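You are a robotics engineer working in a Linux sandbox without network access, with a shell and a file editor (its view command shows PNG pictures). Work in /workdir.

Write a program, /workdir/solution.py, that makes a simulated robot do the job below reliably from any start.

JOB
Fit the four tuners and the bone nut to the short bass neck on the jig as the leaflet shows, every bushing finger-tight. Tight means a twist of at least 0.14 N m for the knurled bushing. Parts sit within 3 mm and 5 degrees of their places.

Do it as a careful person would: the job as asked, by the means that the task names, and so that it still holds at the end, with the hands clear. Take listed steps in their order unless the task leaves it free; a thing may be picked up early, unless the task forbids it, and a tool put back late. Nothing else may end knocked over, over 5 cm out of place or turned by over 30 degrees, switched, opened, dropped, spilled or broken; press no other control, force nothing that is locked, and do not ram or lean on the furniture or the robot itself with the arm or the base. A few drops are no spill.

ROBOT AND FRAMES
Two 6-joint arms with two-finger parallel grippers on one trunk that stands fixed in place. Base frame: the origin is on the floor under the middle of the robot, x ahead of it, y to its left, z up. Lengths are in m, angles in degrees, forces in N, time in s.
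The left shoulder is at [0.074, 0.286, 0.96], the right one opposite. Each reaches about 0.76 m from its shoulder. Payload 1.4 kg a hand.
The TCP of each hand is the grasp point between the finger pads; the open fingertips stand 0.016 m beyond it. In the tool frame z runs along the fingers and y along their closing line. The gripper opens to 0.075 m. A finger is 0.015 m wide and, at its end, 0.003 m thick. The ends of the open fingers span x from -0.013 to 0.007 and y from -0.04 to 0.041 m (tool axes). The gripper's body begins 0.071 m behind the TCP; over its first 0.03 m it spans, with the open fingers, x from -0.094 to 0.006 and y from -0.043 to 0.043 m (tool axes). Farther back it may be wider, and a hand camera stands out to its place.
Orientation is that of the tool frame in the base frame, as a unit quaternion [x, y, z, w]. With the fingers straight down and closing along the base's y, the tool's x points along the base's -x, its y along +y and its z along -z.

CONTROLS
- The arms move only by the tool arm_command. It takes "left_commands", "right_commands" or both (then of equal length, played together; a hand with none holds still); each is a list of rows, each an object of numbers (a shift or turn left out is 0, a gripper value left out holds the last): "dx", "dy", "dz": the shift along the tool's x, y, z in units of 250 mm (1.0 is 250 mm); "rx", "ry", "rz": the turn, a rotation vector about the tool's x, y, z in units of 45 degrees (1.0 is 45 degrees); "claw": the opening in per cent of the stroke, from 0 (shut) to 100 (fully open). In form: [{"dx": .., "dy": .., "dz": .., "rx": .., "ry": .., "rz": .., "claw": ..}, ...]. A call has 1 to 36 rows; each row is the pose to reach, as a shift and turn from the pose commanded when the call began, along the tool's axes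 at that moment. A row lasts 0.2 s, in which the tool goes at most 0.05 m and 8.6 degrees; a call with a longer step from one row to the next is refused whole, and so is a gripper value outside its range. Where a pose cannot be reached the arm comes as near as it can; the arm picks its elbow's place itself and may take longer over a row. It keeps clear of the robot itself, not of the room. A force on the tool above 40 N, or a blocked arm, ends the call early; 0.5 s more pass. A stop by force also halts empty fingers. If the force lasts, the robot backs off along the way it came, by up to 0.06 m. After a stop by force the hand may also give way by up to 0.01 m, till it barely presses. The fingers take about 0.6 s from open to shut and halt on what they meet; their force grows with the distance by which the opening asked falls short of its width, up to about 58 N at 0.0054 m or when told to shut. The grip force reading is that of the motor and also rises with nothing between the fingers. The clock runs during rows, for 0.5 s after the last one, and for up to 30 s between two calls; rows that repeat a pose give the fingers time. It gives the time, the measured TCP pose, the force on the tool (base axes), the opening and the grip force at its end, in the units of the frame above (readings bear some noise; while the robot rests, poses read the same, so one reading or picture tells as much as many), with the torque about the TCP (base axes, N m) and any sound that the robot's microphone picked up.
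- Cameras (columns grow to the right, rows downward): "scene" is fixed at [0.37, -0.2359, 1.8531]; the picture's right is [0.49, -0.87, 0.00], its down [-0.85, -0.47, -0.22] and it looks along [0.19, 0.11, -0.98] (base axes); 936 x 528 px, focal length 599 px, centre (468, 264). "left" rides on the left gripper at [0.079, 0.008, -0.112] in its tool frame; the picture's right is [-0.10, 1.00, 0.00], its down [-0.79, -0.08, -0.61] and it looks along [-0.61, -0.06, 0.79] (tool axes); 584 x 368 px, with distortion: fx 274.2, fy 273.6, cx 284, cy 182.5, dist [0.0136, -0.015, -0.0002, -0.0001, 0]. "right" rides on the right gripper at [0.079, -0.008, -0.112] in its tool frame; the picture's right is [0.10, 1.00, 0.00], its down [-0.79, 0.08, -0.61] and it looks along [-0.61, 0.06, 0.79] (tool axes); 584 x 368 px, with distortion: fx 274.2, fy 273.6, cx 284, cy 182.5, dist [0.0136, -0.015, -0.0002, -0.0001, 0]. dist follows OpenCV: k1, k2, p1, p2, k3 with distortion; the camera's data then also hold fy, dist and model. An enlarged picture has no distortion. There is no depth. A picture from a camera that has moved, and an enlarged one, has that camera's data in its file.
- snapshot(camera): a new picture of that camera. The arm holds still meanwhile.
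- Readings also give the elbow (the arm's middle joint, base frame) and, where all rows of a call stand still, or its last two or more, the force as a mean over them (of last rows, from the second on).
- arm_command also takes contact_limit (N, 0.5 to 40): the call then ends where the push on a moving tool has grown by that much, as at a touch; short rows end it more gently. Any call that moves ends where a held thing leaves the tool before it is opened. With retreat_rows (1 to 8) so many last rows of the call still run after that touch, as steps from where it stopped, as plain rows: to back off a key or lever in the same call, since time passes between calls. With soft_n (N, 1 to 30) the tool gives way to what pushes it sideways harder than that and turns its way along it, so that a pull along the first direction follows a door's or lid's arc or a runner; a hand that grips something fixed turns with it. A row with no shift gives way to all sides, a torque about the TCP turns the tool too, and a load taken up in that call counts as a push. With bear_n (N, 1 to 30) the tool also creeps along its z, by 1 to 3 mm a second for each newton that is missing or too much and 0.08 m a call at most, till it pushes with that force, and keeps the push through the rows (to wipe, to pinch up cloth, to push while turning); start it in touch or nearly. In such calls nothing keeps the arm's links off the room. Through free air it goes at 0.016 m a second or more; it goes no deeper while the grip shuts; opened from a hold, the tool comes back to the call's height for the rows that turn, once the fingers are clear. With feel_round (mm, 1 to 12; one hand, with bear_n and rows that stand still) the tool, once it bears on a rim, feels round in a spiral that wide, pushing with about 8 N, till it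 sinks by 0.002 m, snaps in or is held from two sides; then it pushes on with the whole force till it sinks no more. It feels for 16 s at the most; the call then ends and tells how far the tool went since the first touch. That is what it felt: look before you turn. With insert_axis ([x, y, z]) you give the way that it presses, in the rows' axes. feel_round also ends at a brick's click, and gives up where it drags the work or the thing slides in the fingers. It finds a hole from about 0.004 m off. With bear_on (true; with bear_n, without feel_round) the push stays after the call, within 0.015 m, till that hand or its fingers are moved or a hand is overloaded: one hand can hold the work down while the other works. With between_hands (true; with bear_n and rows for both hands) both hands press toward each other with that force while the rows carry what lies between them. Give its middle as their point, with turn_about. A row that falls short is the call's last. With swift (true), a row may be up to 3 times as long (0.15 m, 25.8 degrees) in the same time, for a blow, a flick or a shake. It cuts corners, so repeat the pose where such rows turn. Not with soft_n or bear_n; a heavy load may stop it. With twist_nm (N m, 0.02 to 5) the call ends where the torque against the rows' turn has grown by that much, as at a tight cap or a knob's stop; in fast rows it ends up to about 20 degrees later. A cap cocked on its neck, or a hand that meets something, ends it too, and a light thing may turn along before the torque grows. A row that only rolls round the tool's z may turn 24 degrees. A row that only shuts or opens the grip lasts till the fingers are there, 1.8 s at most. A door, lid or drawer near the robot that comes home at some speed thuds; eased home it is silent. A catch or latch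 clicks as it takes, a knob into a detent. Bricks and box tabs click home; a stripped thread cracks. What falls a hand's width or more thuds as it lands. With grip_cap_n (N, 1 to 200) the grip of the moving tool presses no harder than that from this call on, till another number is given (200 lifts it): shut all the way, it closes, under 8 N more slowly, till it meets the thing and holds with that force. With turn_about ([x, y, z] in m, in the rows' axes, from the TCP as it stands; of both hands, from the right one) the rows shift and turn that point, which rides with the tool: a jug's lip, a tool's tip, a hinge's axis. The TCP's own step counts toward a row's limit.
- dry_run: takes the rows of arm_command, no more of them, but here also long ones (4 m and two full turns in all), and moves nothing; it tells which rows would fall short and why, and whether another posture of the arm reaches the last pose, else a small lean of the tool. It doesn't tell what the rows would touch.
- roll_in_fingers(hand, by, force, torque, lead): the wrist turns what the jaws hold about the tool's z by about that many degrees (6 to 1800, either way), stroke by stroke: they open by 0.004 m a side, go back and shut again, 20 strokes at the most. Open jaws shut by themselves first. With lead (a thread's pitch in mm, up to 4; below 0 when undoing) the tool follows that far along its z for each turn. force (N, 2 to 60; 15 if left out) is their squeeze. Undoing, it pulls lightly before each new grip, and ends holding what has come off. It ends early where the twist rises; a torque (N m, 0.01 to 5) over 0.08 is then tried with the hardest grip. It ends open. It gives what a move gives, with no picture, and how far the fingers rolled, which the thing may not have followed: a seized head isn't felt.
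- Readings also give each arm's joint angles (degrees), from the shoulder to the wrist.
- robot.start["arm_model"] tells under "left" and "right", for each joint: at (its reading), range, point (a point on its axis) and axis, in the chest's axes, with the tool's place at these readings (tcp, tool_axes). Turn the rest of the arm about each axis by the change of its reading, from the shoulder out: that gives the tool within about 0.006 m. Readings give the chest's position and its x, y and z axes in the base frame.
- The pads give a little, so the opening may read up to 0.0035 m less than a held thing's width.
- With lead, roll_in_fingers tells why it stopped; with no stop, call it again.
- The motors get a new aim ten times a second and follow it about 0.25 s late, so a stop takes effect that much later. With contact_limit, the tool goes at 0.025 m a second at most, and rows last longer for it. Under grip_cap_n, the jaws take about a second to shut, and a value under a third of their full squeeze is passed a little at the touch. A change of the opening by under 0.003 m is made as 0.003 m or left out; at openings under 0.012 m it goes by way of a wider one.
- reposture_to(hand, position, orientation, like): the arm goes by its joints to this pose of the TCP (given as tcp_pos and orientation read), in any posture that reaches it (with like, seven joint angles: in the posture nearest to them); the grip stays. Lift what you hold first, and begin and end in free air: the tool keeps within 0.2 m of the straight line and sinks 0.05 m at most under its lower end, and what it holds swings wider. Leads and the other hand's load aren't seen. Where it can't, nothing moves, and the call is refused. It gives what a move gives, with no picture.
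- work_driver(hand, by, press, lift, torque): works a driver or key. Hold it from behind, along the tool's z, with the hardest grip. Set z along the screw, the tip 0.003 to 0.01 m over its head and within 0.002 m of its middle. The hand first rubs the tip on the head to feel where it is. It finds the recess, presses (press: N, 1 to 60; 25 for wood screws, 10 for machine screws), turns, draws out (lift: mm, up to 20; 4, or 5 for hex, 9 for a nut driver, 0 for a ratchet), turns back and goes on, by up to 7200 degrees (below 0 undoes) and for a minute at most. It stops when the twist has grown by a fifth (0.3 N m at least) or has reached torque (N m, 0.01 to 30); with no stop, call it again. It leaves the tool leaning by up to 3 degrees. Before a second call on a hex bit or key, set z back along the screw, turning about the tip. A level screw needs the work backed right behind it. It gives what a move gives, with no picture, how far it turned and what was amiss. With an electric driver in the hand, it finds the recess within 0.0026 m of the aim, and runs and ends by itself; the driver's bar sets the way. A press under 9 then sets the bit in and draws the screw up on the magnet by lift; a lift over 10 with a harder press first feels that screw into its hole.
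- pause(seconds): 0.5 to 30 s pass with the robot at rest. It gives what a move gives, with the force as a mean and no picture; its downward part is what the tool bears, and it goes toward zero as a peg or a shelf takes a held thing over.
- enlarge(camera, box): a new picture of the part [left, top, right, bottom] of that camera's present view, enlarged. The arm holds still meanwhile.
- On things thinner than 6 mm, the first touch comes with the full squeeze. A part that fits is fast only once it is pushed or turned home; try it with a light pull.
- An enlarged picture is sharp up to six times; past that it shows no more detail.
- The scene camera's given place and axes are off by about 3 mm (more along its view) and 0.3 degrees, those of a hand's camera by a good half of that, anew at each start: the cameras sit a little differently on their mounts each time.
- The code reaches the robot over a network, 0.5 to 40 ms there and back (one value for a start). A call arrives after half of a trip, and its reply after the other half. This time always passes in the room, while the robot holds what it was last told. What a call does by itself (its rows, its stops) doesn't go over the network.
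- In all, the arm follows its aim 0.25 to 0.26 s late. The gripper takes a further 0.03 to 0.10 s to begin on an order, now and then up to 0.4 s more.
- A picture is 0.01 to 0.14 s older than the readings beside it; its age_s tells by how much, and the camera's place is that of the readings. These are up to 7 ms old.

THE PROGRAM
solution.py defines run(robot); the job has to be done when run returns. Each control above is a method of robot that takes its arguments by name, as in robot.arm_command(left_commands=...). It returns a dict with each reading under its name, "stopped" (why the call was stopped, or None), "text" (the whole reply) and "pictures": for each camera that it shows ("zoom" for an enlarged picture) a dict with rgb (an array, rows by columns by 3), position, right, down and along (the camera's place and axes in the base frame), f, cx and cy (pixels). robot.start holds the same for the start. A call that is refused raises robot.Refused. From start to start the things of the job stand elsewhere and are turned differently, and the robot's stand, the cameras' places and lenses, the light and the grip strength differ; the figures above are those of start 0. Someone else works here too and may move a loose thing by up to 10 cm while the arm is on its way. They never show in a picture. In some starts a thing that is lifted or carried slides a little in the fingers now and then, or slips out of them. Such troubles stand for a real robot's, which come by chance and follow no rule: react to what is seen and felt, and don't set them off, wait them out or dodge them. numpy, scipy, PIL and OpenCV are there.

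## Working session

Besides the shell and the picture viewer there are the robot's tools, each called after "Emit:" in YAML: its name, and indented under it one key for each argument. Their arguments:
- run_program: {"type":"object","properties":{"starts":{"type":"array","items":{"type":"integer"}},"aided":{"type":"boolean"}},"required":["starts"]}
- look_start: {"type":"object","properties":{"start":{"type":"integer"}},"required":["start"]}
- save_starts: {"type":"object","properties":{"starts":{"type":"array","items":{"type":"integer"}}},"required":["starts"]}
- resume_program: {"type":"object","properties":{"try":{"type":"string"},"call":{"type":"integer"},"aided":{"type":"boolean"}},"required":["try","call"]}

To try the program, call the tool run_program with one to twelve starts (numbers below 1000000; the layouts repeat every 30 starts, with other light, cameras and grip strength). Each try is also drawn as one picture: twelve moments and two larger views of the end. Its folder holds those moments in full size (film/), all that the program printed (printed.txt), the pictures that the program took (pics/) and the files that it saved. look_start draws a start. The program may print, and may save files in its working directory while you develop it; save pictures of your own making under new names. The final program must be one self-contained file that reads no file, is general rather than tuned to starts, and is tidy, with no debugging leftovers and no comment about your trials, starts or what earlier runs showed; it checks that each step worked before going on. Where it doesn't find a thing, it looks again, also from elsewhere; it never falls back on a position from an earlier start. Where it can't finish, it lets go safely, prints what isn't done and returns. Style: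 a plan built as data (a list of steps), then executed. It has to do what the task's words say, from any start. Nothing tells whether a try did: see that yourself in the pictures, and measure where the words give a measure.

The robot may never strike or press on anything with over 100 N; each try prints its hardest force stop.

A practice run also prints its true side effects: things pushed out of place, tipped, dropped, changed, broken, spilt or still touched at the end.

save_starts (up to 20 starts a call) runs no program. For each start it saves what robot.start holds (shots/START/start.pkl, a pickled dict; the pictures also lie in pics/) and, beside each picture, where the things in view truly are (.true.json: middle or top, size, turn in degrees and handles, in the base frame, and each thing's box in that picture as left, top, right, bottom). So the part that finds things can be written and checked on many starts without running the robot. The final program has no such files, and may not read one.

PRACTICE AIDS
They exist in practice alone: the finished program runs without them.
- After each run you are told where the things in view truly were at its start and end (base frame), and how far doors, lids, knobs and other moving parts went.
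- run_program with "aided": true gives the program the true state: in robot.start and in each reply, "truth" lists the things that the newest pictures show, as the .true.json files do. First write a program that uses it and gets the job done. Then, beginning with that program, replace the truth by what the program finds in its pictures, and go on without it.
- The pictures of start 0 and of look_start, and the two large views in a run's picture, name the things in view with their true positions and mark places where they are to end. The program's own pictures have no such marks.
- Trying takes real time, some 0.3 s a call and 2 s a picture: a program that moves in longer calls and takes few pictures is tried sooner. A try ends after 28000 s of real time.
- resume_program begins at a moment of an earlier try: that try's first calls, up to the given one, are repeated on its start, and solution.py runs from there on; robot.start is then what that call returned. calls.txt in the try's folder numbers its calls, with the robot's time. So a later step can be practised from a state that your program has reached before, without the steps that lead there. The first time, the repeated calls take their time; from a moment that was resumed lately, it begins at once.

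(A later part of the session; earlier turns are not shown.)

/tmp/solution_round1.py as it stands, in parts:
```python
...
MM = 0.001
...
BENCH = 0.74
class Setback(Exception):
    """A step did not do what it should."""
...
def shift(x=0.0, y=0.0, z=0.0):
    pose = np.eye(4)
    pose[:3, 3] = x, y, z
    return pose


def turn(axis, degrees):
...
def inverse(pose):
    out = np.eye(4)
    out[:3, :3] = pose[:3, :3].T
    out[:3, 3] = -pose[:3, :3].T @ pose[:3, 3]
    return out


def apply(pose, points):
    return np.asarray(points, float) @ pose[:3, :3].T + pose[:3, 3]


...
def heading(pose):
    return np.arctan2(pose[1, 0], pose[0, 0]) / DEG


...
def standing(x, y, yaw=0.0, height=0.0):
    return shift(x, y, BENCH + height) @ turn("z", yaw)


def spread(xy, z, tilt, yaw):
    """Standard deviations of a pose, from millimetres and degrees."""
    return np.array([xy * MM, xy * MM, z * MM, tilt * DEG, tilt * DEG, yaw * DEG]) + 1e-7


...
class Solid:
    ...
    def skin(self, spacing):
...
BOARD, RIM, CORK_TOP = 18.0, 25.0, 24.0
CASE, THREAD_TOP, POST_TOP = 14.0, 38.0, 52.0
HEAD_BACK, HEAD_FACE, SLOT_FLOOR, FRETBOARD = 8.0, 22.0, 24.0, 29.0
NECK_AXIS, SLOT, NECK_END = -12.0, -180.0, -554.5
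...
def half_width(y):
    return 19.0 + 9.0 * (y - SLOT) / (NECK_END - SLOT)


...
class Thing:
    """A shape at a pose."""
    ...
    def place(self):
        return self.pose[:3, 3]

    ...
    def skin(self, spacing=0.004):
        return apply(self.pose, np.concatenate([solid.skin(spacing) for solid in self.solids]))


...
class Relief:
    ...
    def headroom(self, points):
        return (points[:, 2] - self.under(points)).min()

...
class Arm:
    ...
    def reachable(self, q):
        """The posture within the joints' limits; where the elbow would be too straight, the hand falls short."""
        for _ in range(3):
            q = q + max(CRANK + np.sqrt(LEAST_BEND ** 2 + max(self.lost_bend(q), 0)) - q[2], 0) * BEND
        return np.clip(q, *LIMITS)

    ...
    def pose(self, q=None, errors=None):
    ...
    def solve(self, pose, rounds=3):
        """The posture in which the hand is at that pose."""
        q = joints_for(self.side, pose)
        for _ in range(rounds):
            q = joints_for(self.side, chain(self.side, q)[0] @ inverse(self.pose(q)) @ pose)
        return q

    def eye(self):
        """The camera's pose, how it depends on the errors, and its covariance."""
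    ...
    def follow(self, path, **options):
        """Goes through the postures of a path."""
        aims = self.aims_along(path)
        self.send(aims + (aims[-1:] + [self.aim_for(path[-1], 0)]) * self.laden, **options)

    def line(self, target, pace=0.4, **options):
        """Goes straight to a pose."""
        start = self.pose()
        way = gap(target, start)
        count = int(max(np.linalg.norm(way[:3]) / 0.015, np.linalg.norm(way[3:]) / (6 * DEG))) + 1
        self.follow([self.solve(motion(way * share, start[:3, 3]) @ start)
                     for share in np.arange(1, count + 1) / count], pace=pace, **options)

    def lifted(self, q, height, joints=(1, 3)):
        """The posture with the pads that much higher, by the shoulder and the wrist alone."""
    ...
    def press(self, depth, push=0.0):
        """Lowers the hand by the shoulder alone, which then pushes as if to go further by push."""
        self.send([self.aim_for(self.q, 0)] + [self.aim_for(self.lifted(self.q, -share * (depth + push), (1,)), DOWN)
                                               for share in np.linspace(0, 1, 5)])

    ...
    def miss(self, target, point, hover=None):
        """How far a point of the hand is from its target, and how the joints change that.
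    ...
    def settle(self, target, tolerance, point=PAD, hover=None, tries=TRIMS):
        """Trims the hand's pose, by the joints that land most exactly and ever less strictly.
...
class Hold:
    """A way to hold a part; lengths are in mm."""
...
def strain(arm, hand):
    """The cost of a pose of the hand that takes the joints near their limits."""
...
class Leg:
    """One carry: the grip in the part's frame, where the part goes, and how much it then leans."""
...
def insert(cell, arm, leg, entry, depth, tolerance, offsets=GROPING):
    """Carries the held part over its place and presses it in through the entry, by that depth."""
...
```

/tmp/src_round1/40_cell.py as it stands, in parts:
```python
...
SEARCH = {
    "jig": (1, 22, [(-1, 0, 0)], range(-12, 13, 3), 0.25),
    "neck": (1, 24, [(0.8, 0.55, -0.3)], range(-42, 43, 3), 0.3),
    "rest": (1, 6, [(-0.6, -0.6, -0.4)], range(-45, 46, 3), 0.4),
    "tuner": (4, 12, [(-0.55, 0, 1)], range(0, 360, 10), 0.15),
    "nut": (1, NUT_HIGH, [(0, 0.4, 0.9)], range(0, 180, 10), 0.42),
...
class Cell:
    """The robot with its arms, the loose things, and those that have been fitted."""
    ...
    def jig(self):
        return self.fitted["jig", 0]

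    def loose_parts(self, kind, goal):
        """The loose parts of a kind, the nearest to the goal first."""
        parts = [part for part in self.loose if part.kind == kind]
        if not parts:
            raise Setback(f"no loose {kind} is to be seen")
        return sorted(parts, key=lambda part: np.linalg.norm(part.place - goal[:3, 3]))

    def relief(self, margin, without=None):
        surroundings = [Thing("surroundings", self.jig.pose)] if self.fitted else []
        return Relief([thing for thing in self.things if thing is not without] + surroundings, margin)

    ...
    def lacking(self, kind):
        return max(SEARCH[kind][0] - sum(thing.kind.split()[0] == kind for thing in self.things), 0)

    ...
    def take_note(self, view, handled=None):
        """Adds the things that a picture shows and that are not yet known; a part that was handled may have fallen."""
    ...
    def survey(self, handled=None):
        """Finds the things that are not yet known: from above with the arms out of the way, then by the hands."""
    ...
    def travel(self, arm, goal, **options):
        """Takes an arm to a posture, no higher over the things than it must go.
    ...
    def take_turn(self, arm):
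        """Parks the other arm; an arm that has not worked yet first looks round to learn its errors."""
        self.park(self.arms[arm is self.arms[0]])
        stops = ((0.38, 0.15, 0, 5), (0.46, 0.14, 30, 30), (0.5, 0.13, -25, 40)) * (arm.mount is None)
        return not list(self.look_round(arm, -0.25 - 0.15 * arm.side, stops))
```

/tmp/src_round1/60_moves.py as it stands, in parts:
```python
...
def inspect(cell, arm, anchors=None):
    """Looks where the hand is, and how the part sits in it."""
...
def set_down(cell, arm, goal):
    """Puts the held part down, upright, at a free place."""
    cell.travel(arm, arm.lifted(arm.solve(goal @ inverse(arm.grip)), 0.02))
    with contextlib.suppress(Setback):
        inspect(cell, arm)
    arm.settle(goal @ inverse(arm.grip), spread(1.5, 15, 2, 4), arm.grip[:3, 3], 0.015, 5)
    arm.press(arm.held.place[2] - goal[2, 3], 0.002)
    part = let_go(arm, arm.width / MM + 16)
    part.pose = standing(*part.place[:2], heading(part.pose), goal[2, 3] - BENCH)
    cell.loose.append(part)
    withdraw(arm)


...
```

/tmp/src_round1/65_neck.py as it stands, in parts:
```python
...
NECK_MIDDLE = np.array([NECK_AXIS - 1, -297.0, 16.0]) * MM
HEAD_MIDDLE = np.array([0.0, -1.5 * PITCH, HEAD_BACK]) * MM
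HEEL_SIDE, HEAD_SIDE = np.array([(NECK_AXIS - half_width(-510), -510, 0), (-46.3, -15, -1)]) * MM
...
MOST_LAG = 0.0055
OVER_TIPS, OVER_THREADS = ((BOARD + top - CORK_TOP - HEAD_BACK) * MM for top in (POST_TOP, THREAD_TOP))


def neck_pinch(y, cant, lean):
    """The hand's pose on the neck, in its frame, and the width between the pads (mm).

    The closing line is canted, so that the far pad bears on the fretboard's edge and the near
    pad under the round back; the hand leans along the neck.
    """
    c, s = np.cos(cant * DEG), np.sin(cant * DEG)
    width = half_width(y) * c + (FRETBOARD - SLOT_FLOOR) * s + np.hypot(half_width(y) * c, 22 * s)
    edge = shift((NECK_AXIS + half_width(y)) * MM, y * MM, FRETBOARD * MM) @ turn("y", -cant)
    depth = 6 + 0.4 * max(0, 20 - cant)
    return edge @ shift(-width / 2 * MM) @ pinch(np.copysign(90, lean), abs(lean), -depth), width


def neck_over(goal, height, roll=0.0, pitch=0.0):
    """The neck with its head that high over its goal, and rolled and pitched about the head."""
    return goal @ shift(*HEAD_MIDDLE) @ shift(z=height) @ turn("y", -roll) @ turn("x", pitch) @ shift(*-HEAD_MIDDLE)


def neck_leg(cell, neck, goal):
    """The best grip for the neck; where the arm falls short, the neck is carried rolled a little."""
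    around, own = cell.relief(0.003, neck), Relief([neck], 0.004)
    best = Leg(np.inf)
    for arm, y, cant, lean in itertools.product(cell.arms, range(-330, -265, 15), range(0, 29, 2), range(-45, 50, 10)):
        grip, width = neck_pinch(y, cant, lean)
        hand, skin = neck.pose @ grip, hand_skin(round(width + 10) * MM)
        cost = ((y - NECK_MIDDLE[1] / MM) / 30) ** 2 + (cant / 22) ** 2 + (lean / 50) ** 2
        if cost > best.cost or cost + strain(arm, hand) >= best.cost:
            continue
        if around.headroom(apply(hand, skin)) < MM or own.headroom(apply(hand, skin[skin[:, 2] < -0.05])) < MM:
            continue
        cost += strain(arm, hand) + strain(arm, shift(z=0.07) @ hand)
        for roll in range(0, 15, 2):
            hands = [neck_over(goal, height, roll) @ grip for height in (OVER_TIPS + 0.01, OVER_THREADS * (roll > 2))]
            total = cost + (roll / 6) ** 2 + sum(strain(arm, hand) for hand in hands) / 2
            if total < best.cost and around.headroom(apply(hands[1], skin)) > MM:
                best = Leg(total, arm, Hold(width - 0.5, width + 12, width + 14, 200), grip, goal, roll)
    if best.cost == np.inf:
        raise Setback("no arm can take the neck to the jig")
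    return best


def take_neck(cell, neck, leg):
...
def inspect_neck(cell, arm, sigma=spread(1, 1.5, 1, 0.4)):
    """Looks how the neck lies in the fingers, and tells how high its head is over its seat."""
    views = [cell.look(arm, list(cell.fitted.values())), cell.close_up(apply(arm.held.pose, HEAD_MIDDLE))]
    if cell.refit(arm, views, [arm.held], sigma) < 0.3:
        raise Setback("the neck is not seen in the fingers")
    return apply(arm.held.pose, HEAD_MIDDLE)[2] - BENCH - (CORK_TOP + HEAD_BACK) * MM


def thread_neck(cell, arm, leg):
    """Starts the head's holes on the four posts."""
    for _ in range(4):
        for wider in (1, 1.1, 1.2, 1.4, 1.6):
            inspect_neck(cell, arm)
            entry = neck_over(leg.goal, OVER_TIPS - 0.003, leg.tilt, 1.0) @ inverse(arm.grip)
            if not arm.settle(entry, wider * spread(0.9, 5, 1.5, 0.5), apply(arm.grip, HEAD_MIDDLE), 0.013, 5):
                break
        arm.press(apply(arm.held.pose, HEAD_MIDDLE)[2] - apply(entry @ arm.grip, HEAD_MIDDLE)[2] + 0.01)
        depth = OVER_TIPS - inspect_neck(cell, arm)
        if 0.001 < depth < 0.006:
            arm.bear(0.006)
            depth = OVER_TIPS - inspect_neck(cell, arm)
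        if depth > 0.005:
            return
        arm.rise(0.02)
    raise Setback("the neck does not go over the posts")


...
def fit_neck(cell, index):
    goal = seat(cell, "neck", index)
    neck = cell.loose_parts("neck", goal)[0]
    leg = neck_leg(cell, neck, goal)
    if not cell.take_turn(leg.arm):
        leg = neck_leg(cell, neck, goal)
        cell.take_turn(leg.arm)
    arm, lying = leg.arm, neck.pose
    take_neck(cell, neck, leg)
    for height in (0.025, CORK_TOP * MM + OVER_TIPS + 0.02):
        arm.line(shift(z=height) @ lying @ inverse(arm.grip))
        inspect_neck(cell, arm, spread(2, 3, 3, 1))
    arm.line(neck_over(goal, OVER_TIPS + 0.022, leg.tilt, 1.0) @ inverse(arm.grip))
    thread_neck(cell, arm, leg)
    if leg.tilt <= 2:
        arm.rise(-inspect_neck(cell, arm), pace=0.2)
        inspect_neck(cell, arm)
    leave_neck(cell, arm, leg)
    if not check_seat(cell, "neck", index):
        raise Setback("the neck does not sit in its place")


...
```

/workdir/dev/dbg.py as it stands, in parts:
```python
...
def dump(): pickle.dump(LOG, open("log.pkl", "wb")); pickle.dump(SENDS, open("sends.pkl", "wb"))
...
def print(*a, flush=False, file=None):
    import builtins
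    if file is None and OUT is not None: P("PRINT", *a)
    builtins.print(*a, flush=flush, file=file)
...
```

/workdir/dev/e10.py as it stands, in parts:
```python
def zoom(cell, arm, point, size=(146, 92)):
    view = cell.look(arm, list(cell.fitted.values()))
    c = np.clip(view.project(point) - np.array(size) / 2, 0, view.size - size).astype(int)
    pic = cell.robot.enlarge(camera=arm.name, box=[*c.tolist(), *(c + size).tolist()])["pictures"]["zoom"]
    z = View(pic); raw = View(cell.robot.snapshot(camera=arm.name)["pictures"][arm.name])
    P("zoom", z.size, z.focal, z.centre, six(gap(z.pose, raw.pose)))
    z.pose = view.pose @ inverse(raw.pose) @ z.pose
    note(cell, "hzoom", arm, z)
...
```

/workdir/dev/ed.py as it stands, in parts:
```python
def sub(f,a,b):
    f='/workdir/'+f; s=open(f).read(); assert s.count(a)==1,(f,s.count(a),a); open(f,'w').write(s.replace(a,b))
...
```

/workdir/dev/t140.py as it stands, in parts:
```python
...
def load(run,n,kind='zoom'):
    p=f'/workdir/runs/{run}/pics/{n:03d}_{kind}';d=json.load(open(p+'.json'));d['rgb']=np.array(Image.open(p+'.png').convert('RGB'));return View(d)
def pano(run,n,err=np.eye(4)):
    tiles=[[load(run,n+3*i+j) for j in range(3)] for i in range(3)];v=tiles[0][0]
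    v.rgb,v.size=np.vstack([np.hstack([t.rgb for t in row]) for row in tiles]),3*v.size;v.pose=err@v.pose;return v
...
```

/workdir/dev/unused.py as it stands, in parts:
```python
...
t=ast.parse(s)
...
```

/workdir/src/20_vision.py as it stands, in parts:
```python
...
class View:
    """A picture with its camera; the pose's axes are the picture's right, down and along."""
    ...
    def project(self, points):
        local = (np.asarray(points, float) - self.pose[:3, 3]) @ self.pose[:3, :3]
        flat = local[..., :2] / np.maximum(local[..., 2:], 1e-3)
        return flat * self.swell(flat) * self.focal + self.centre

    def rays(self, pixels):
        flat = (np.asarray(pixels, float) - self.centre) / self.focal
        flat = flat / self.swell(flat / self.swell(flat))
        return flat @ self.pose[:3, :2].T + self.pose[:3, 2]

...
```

```bash
cd /workdir; cat > dev/t141.py <<'EOF'
import sys;sys.path.insert(0,'/workdir/dev')
from t140 import *
for s,px in ((24,[(386,526),(555,275),(720,5)]),(22,[(320,443),(560,285),(800,124)])):
    st=pickle.load(open(f'/workdir/shots/{s}/start.pkl','rb'));v=View(st['pictures']['scene'])
    ray=v.rays(np.array(px,float));print(s,(v.pose[:3,3]+ray*((BENCH-v.pose[2,3])/ray[:,2:])).round(3))
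L=pickle.load(open('/workdir/dev/layouts.pkl','rb'))
for s in L:
    j=[p for k,p in L[s] if k=='jig'][0]
    print(s,j[:2,3].round(3),sorted((round(apply(inverse(j),p[:3,3])[0]*1000),k) for k,p in L[s])[:3])
EOF
python dev/t141.py; grep -n "BENCH_EDGE\|on_bench" src/*; grep -n "def from_truth" -A28 dev/t15.py dev/t1[0-4].py | head -60
```

```text
24 [[ 0.404  0.461  0.74 ]
 [ 0.388 -0.068  0.74 ]
 [ 0.395 -0.753  0.74 ]]
22 [[ 0.349  0.607  0.74 ]
 [ 0.344  0.082  0.74 ]
 [ 0.344 -0.518  0.74 ]]
0 [0.709 0.166] [(-282, 'tuner'), (-280, 'bushing'), (-235, 'tuner')]
1 [0.661 0.415] [(-287, 'bushing'), (-261, 'tuner'), (-255, 'bushing')]
2 [0.66  0.365] [(-276, 'tuner'), (-263, 'tuner'), (-249, 'tuner')]
3 [0.61  0.417] [(-285, 'bushing'), (-274, 'tuner'), (-258, 'bushing')]
4 [0.66  0.418] [(-255, 'tuner'), (-248, 'tuner'), (-247, 'washer')]
5 [0.661 0.415] [(-288, 'tuner'), (-269, 'bushing'), (-264, 'tuner')]
6 [0.709 0.366] [(-252, 'nut'), (-238, 'tuner'), (-215, 'tuner')]
7 [0.609 0.367] [(-276, 'bushing'), (-258, 'tuner'), (-246, 'tuner')]
8 [0.71  0.366] [(-286, 'bushing'), (-281, 'bushing'), (-263, 'tuner')]
9 [0.713 0.258] [(-285, 'bushing'), (-244, 'tuner'), (-243, 'tuner')]
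10 [0.66  0.414] [(-290, 'tuner'), (-285, 'tuner'), (-265, 'nut')]
11 [0.709 0.317] [(-283, 'tuner'), (-282, 'nut'), (-273, 'bushing')]
12 [0.714 0.417] [(-290, 'tuner'), (-249, 'washer'), (-246, 'washer')]
13 [0.606 0.359] [(-260, 'tuner'), (-250, 'bushing'), (-238, 'bushing')]
14 [0.658 0.367] [(-290, 'nut'), (-282, 'bushing'), (-264, 'tuner')]
15 [0.706 0.411] [(-265, 'tuner'), (-253, 'bushing'), (-248, 'tuner')]
16 [0.607 0.468] [(-260, 'washer'), (-260, 'washer'), (-259, 'rest')]
17 [0.712 0.371] [(-296, 'bushing'), (-276, 'bushing'), (-266, 'tuner')]
18 [0.711 0.309] [(-292, 'bushing'), (-263, 'bushing'), (-247, 'tuner')]
19 [0.665 0.368] [(-280, 'tuner'), (-273, 'tuner'), (-256, 'rest')]
src/40_cell.py:4:BENCH_EDGE = -0.3
src/40_cell.py:54:    def on_bench(self, place):
src/40_cell.py:55:        return not self.fitted or apply(inverse(self.jig.pose), place)[0] > BENCH_EDGE
src/40_cell.py:108:                     if relief.headroom(pose[None, :3, 3]) > -MM and self.on_bench(pose[:3, 3])]
```

View /tmp/p24.png

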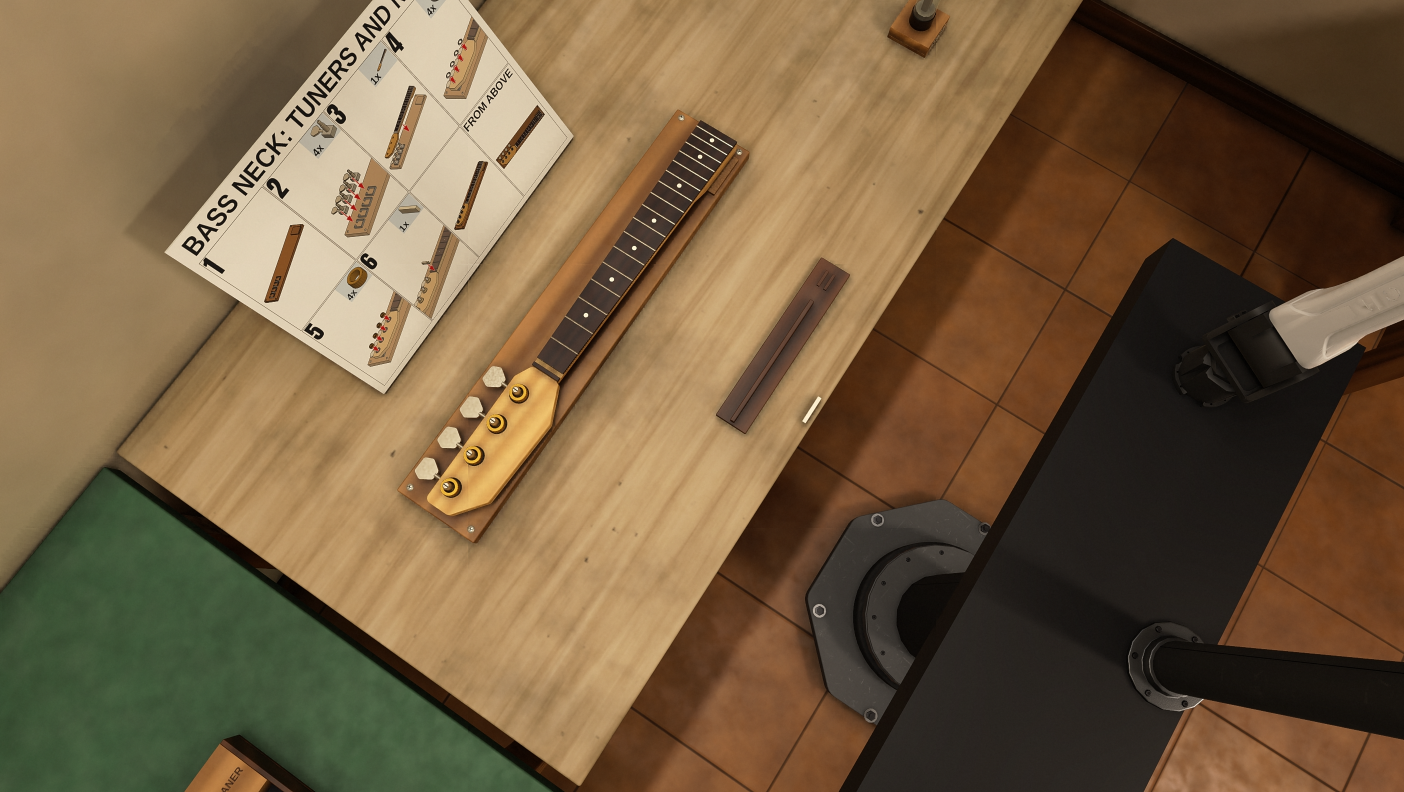

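```bash
cd /workdir; cat > dev/t142.py <<'EOF'
import sys;sys.path.insert(0,'/workdir/dev')
from t140 import *
v=pano('050_start24',1366);print(v.pose[:3,3])
img=((v.rgb/255.)**0.45*255).astype(np.uint8)[...,::-1].copy()
for x,z,c in ((0.1,0.96,(0,0,255)),(0.14,0.96,(0,255,0)),(0.14,0.90,(255,0,0))):
    for y in np.arange(-0.4,0.45,0.05):
        cv2.circle(img,tuple(v.project(np.array([x,y,z])).astype(int).tolist()),3,c,-1)
cv2.imwrite('/tmp/a.png',img[400:1584,1500:2808])
EOF
python dev/t142.py
```

```text
[0.4017 0.2092 1.7928]
```

View /tmp/a.png

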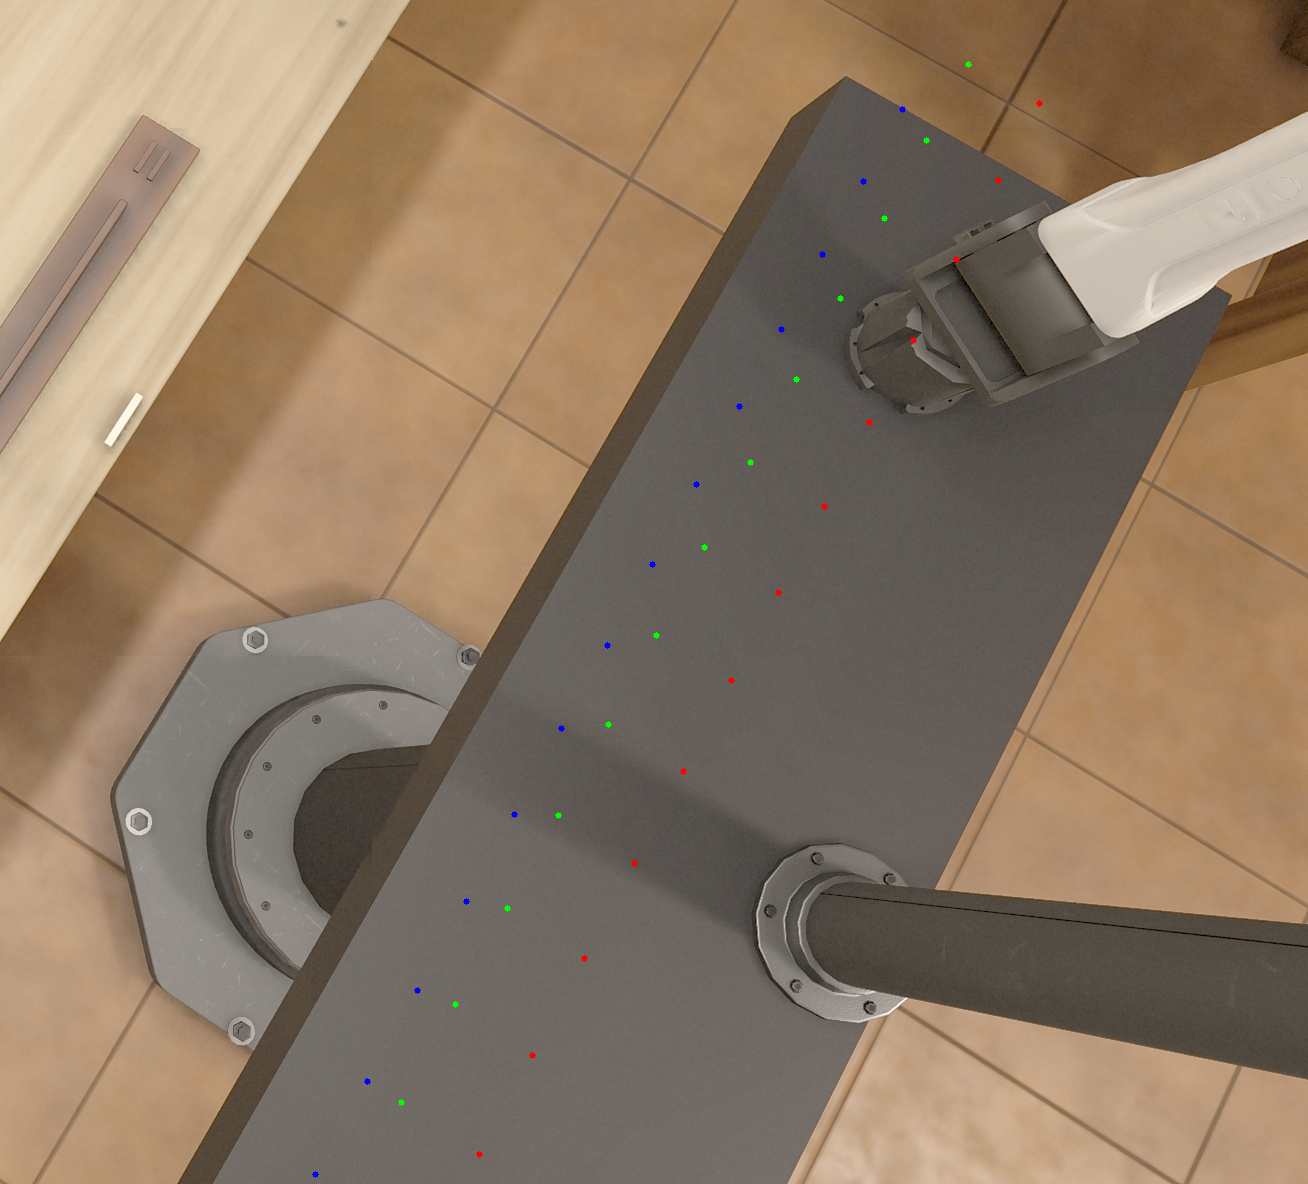

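```bash
cd /workdir; cat > dev/t143.py <<'EOF'
import sys;sys.path.insert(0,'/workdir/dev')
from t140 import *
v=pano('050_start24',1366);eye=v.pose[:3,3]
ray=lambda p:v.rays(np.array(p,float)+(1500,400))
r=ray((912,353));print('ring',eye+r*(-0.3-eye[1])/r[1],eye+r*(0.06-eye[0])/r[0])
for z in (0.88,0.893,0.9):
    r=ray((846,77));top=eye+r*(z-eye[2])/r[2];r=ray((791,118));print(z,top,eye+r*(top[1]-eye[1])/r[1],eye+r*(top[0]-eye[0])/r[0])
    r=ray((1230,295));print('  back',eye+r*(z-eye[2])/r[2]);r=ray((840,932));print('  pole',eye+r*(z-eye[2])/r[2])
EOF
python dev/t143.py; python - <<'EOF'
import pickle
s=pickle.load(open('/workdir/shots/22/start.pkl','rb'));print(s['arm_model']['left'])
EOF
```

```text
ring [ 0.05977407 -0.3         0.85614984] [ 0.06       -0.29966354  0.85676875]
0.88 [ 0.16959083 -0.41381788  0.88      ] [ 0.17009551 -0.41381788  0.81855809] [ 0.16959083 -0.41517548  0.81643516]
  back [-0.06394544 -0.41199668  0.88      ]
  pole [-0.03150871  0.00806846  0.88      ]
0.893 [ 0.1728965  -0.40494493  0.893     ] [ 0.17339399 -0.40494493  0.83243314] [ 0.1728965  -0.40628319  0.83034044]
  back [-0.05731376 -0.40314967  0.893     ]
  pole [-0.025339    0.01093295  0.893     ]
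0.9 [ 0.17467648 -0.40016718  0.9       ] [ 0.1751701  -0.40016718  0.83990432] [ 0.17467648 -0.40149503  0.8378279 ]
  back [-0.05374286 -0.39838589  0.9       ]
  pole [-0.02201685  0.01247537  0.9       ]
{'at': [2.87, 15.31, 0.0, 91.65, 73.24, 90.53, 2.81], 'range': [[-148.0, 173.0], [-88.0, 118.0], [0.0, 0.0], [2.0, 175.0], [-88.0, 88.0], [2.0, 178.0], [-118.0, 118.0]], 'point': [[0.06, 0.3, -0.0409], [0.08, 0.299, 0.0], [0.08, 0.299, 0.0], [0.1496, 0.2955, 0.2546], [0.4011, 0.2829, 0.2405], [0.4403, 0.2809, 0.1664], [0.4008, 0.2832, 0.1313]], 'axis': [[0.0, 0.0, -1.0], [0.0501, 0.9987, 0.0], [0.0, 0.0, 0.0], [0.0501, 0.9987, 0.0], [0.0501, 0.9987, 0.0], [0.9987, -0.0501, -0.0035], [0.003, -0.0094, 1.0]], 'slides': [False, False, False, False, False, False, False], 'tcp': [0.3564, 0.2845, 0.0004], 'tool_axes': [[-1.0, 0.0011, 0.003], [0.0012, 1.0, 0.0093], [-0.003, 0.0094, -1.0]]}
```

```bash
cd /workdir; python - <<'EOF'
import json
for s in (22,24,3):
    d=json.load(open(f'shots/{s}/pics/000_scene.true.json'))
    d=d if isinstance(d,list) else d.get('things',d)
    print(s,[(t['name'],t.get('centre'),t.get('size')) for t in d if not any(k in t['name'] for k in ('washer','bushing','tuner','nut'))])
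EOF
cat > dev/t144.py <<'EOF'
import sys;sys.path.insert(0,'/workdir/dev')
from t140 import *
for s,foot,top,jx in ((24,[(256,262),(382,91)],[(110,168)],0.7156),(22,[(266,194),(454,102)],[(171,57)],0.665)):
    v=View(pickle.load(open(f'/workdir/shots/{s}/start.pkl','rb'))['pictures']['scene']);eye=v.pose[:3,3]
    r=v.rays(np.array(foot,float));F=eye+r*((BENCH-eye[2])/r[:,2:]);print(s,eye,'foot',(F-[jx,0,0]).round(3))
    r=v.rays(np.array(top,float))[0]
    for z in (0.85,0.9,0.95,1.0): print('  top',(eye+r*(z-eye[2])/r[2]-[jx,0,0]).round(3))
EOF
python dev/t144.py
```

```text
22 [('short bass neck', [0.556, 0.138, 0.754], [0.583, 0.07, 0.029]), ('valve', [0.518, -0.445, 0.793], [0.032, 0.032, 0.091]), ('valve holder', [0.518, -0.445, 0.751], [0.06, 0.06, 0.022])]
24 [('short bass neck', [0.58, 0.047, 0.755], [0.583, 0.07, 0.029])]
3 [('short bass neck', [0.486, 0.145, 0.755], [0.583, 0.07, 0.029]), ('valve', [0.468, -0.445, 0.793], [0.032, 0.032, 0.091]), ('valve holder', [0.468, -0.445, 0.751], [0.06, 0.06, 0.022])]
24 [0.4017 0.2092 1.7928] foot [[ 0.156  0.216  0.74 ]
 [ 0.161 -0.204  0.74 ]]
  top [0.425 0.22  0.85 ]
  top [0.386 0.219 0.9  ]
  top [0.347 0.219 0.95 ]
  top [0.307 0.218 1.   ]
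22 [0.269  0.3424 1.8153] foot [[0.149 0.457 0.74 ]
 [0.11  0.04  0.74 ]]
  top [0.43  0.461 0.85 ]
  top [0.387 0.455 0.9  ]
  top [0.344 0.449 0.95 ]
  top [0.301 0.443 1.   ]
```

```bash
cd /workdir; cat > /tmp/edit1.py <<'EOF'
import sys;sys.path.insert(0,'/workdir/dev')
from ed import *
sub('src/40_cell.py','BENCH_EDGE = -0.3\n','BENCH_EDGE = -0.315\n')
sub('src/40_cell.py','[(0.8, 0.55, -0.3)], range(-42, 43, 3), 0.3)','[(0.8, 0.55, -0.3)], range(0, 360, 3), 0.3)')
sub('src/60_moves.py','''    """Puts the held part down, upright, at a free place."""
    cell.travel(arm, arm.lifted(arm.solve(goal @ inverse(arm.grip)), 0.02))
    with contextlib.suppress(Setback):
        inspect(cell, arm)
    arm.settle(goal @ inverse(arm.grip), spread(1.5, 15, 2, 4), arm.grip[:3, 3], 0.015, 5)
    arm.press(arm.held.place[2] - goal[2, 3], 0.002)
''','''    """Puts the held part down, upright, at a free place."""
    if arm.held.kind == "neck" and points_away(arm.held, goal):
        swing_neck(arm, goal)
    cell.travel(arm, arm.lifted(arm.solve(goal @ inverse(arm.grip)), 0.02))
    with contextlib.suppress(Setback):
        inspect(cell, arm)
    hand, middle = goal @ inverse(arm.grip), arm.load[1] if arm.laden else arm.grip[:3, 3]
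    arm.settle(hand, spread(1.5, 15, 2, 4), middle, 0.015, 5)
    arm.press(-arm.miss(hand, middle)[0][2], 0.002)
''')
f='src/65_neck.py'
sub(f,'''HEAD_MIDDLE = np.array''','''HALFWAY = np.array([NECK_AXIS, -263.0, 0.0]) * MM
HEAD_MIDDLE = np.array''')
sub(f,'''def neck_pinch(y, cant, lean):
    """The hand's pose on the neck, in its frame, and the width between the pads (mm).
''','''# A way to put the neck down: its cost, the goal, the neck's roll, and its poses above the goal and at the release.
Landing = collections.namedtuple("Landing", "cost goal roll poses")


def neck_pinch(neck, y, cant, lean):
    """The hand's pose on the neck, in its frame, and the width between the pads (mm).
''')
sub(f,'''(POST_TOP, THREAD_TOP))


# A way''','''(POST_TOP, THREAD_TOP))

# A way''')
sub(f,'''    edge = shift((NECK_AXIS + half_width(y)) * MM, y * MM, FRETBOARD * MM) @ turn("y", -cant)
''','''    top = shift(NECK_AXIS * MM, y * MM, FRETBOARD * MM) @ turn("z", 180 * (neck.pose[0, 0] < 0))
    edge = top @ shift(half_width(y) * MM) @ turn("y", -cant)
''')
sub(f,'''def neck_leg(cell, neck, goal):
    """The best grip for the neck; where the arm falls short, the neck is carried rolled a little."""
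''','''def landings_on_jig(goal):
    """The ways onto the posts; where the arm falls short, the neck is carried rolled a little."""
    for roll in range(0, 15, 2):
        heights = OVER_TIPS + 0.01, OVER_THREADS * (roll > 2)
        yield Landing((roll / 6) ** 2, goal, roll, [neck_over(goal, height, roll) for height in heights])


def landings_on_bench(cell, neck):
    """The free places before the jig where the neck can lie the right way round."""
    reliefs = [cell.relief(margin, neck) for margin in (0.008, 0.016, 0.025)]
    for yaw, x, y in itertools.product((0, 12, -12, 24, -24), range(-100, -260, -15), range(-150, 101, 50)):
        spot = cell.jig.pose @ shift(*HALFWAY) @ shift(x * MM, y * MM) @ turn("z", yaw) @ shift(*-HALFWAY)
        tight = [relief.headroom(Thing("neck", spot).skin()) < -MM for relief in reliefs]
        if not tight[0] and all(map(cell.on_bench, apply(spot, (HEAD_SIDE, HEEL_SIDE)))):
            yield Landing(sum(tight) + abs(yaw) / 12 + abs(y) / 200, spot, 0, [shift(z=0.04) @ spot, spot])


def neck_leg(cell, neck, landings):
    """The best grip for the neck, with the landing that suits it."""
''')
sub(f,'neck_pinch(y, cant, lean)\n','neck_pinch(neck, y, cant, lean)\n')
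sub(f,'''        for roll in range(0, 15, 2):
            hands = [neck_over(goal, height, roll) @ grip for height in (OVER_TIPS + 0.01, OVER_THREADS * (roll > 2))]
            total = cost + (roll / 6) ** 2 + sum(strain(arm, hand) for hand in hands) / 2
            if total < best.cost and around.headroom(apply(hands[1], skin)) > MM:
                best = Leg(total, arm, Hold(width - 0.5, width + 12, width + 14, 200), grip, goal, roll)
    if best.cost == np.inf:
        raise Setback("no arm can take the neck to the jig")
''','''        for extra, goal, roll, poses in [landing for landing in landings if cost + landing.cost < best.cost]:
            total = cost + extra + sum(strain(arm, pose @ grip) for pose in poses) / 2
            if total < best.cost and around.headroom(apply(poses[1] @ grip, skin)) > MM:
                best = Leg(total, arm, Hold(width - 0.5, width + 12, width + 14, 200), grip, goal, roll)
    if best.cost == np.inf:
        raise Setback("no arm can take the neck where it has to go")
''')
sub(f,'''def thread_neck(''','''def lift_neck(cell, neck, landings):
    """Has an arm lift the neck higher than the posts, in a grip that suits one of the landings."""
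    leg = neck_leg(cell, neck, landings)
    if not cell.take_turn(leg.arm):
        leg = neck_leg(cell, neck, landings)
        cell.take_turn(leg.arm)
    arm, lying = leg.arm, neck.pose
    take_neck(cell, neck, leg)
    for height in (0.025, CORK_TOP * MM + OVER_TIPS + 0.02):
        arm.line(shift(z=height) @ lying @ inverse(arm.grip))
        inspect_neck(cell, arm, spread(2, 3, 3, 1))
    return arm, leg


def points_away(neck, goal):
    return abs(heading(goal @ inverse(neck.pose))) > 45


def swing_neck(arm, goal):
    """Turns the held neck the way round that the wrist allows, and brings it over the goal.

    It turns ahead of the shoulder and high up, where its ends pass over the posts and over the robot's trunk.
    """
    hub, spin = standing(0.45, -0.24 * arm.side, heading(arm.held.pose), 0.14), heading(goal @ inverse(arm.held.pose))
    ways = [[arm.solve(hub @ turn("z", yaw) @ shift(*-HALFWAY) @ inverse(arm.grip)) for yaw in np.linspace(0, end, 19)]
            for end in (spin, spin - np.copysign(360, spin))]
    arm.follow([arm.reachable(q) for q in max(ways, key=lambda way: min(map(room, way)))], pace=0.4)
    arm.line(shift(z=0.04) @ goal @ inverse(arm.grip))


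def turn_neck(cell, neck):
    """Lays a neck that points the wrong way down the right way round, and looks for it anew."""
    arm, leg = lift_neck(cell, neck, list(landings_on_bench(cell, neck)))
    arm.taken_from = leg.goal
    set_down(cell, arm, leg.goal)
    cell.loose.remove(neck)
    cell.survey()


def thread_neck(''')
sub(f,'''    neck = cell.loose_parts("neck", goal)[0]
    leg = neck_leg(cell, neck, goal)
    if not cell.take_turn(leg.arm):
        leg = neck_leg(cell, neck, goal)
        cell.take_turn(leg.arm)
    arm, lying = leg.arm, neck.pose
    take_neck(cell, neck, leg)
    for height in (0.025, CORK_TOP * MM + OVER_TIPS + 0.02):
        arm.line(shift(z=height) @ lying @ inverse(arm.grip))
        inspect_neck(cell, arm, spread(2, 3, 3, 1))
    arm.line(neck_over''','''    neck = cell.loose_parts("neck", goal)[0]
    if points_away(neck, goal):
        turn_neck(cell, neck)
        neck = cell.loose_parts("neck", goal)[0]
    if points_away(neck, goal):
        raise Setback("the neck still points the wrong way")
    arm, leg = lift_neck(cell, neck, list(landings_on_jig(goal)))
    arm.line(neck_over''')
EOF
cat dev/ed.py; python /tmp/edit1.py && python dev/build.py && python dev/unused.py
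cat > dev/t145.py <<'EOF'
import sys;sys.path.insert(0,'/workdir/dev')
from t140 import *
L={}
for s in map(int,sys.argv[1:]):
    n=min(int(f.split('/')[-1].split('_')[0]) for f in glob.glob(f'/workdir/runs/050_start{s}/pics/*zoom.png'))
    cell=Cell(r);v=pano(f'050_start{s}',n);t=time.process_time();cell.take_note(v)
    print(s,'cpu %.0f'%(time.process_time()-t),cell.jig.place.round(3),{k:cell.lacking(k) for k in SEARCH if cell.lacking(k)},[(t.kind,(t.place/MM).round().tolist(),round(heading(t.pose))) for t in cell.loose if t.kind in('neck','nut')],flush=True)
    pickle.dump([(t.kind,t.pose) for t in cell.things],open(f'/tmp/lay{s}.pkl','wb'))
EOF
(OMP_NUM_THREADS=1 python dev/t145.py 22 & OMP_NUM_THREADS=1 python dev/t145.py 24; wait)
python - <<'EOF'
import pickle
L=pickle.load(open('/workdir/dev/layouts.pkl','rb'))
for s in (22,24): L[s]=pickle.load(open(f'/tmp/lay{s}.pkl','rb'))
pickle.dump(L,open('/workdir/dev/layouts.pkl','wb'))
EOF
cat dev/e11.py
```

```text
def sub(f,a,b):
    f='/workdir/'+f; s=open(f).read(); assert s.count(a)==1,(f,s.count(a),a); open(f,'w').write(s.replace(a,b))
def between(f,a,b,new):
    f='/workdir/'+f; s=open(f).read(); i=s.index(a); j=s.index(b,i) if b else len(s); open(f,'w').write(s[:i]+new+s[j:])
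built 2196 lines
once: []
attr never read set()
long []
24 cpu 16 [0.716 0.264 0.74 ] {} [('neck', [614.0, 309.0, 740.0], -3), ('nut', [411.0, -55.0, 740.0], 90)]
22 cpu 16 [0.659 0.415 0.74 ] {} [('neck', [537.0, -125.0, 740.0], 180), ('nut', [491.0, -190.0, 740.0], -2)]
def run(robot):
    run_from(begin(robot), skip=(tighten,))
```

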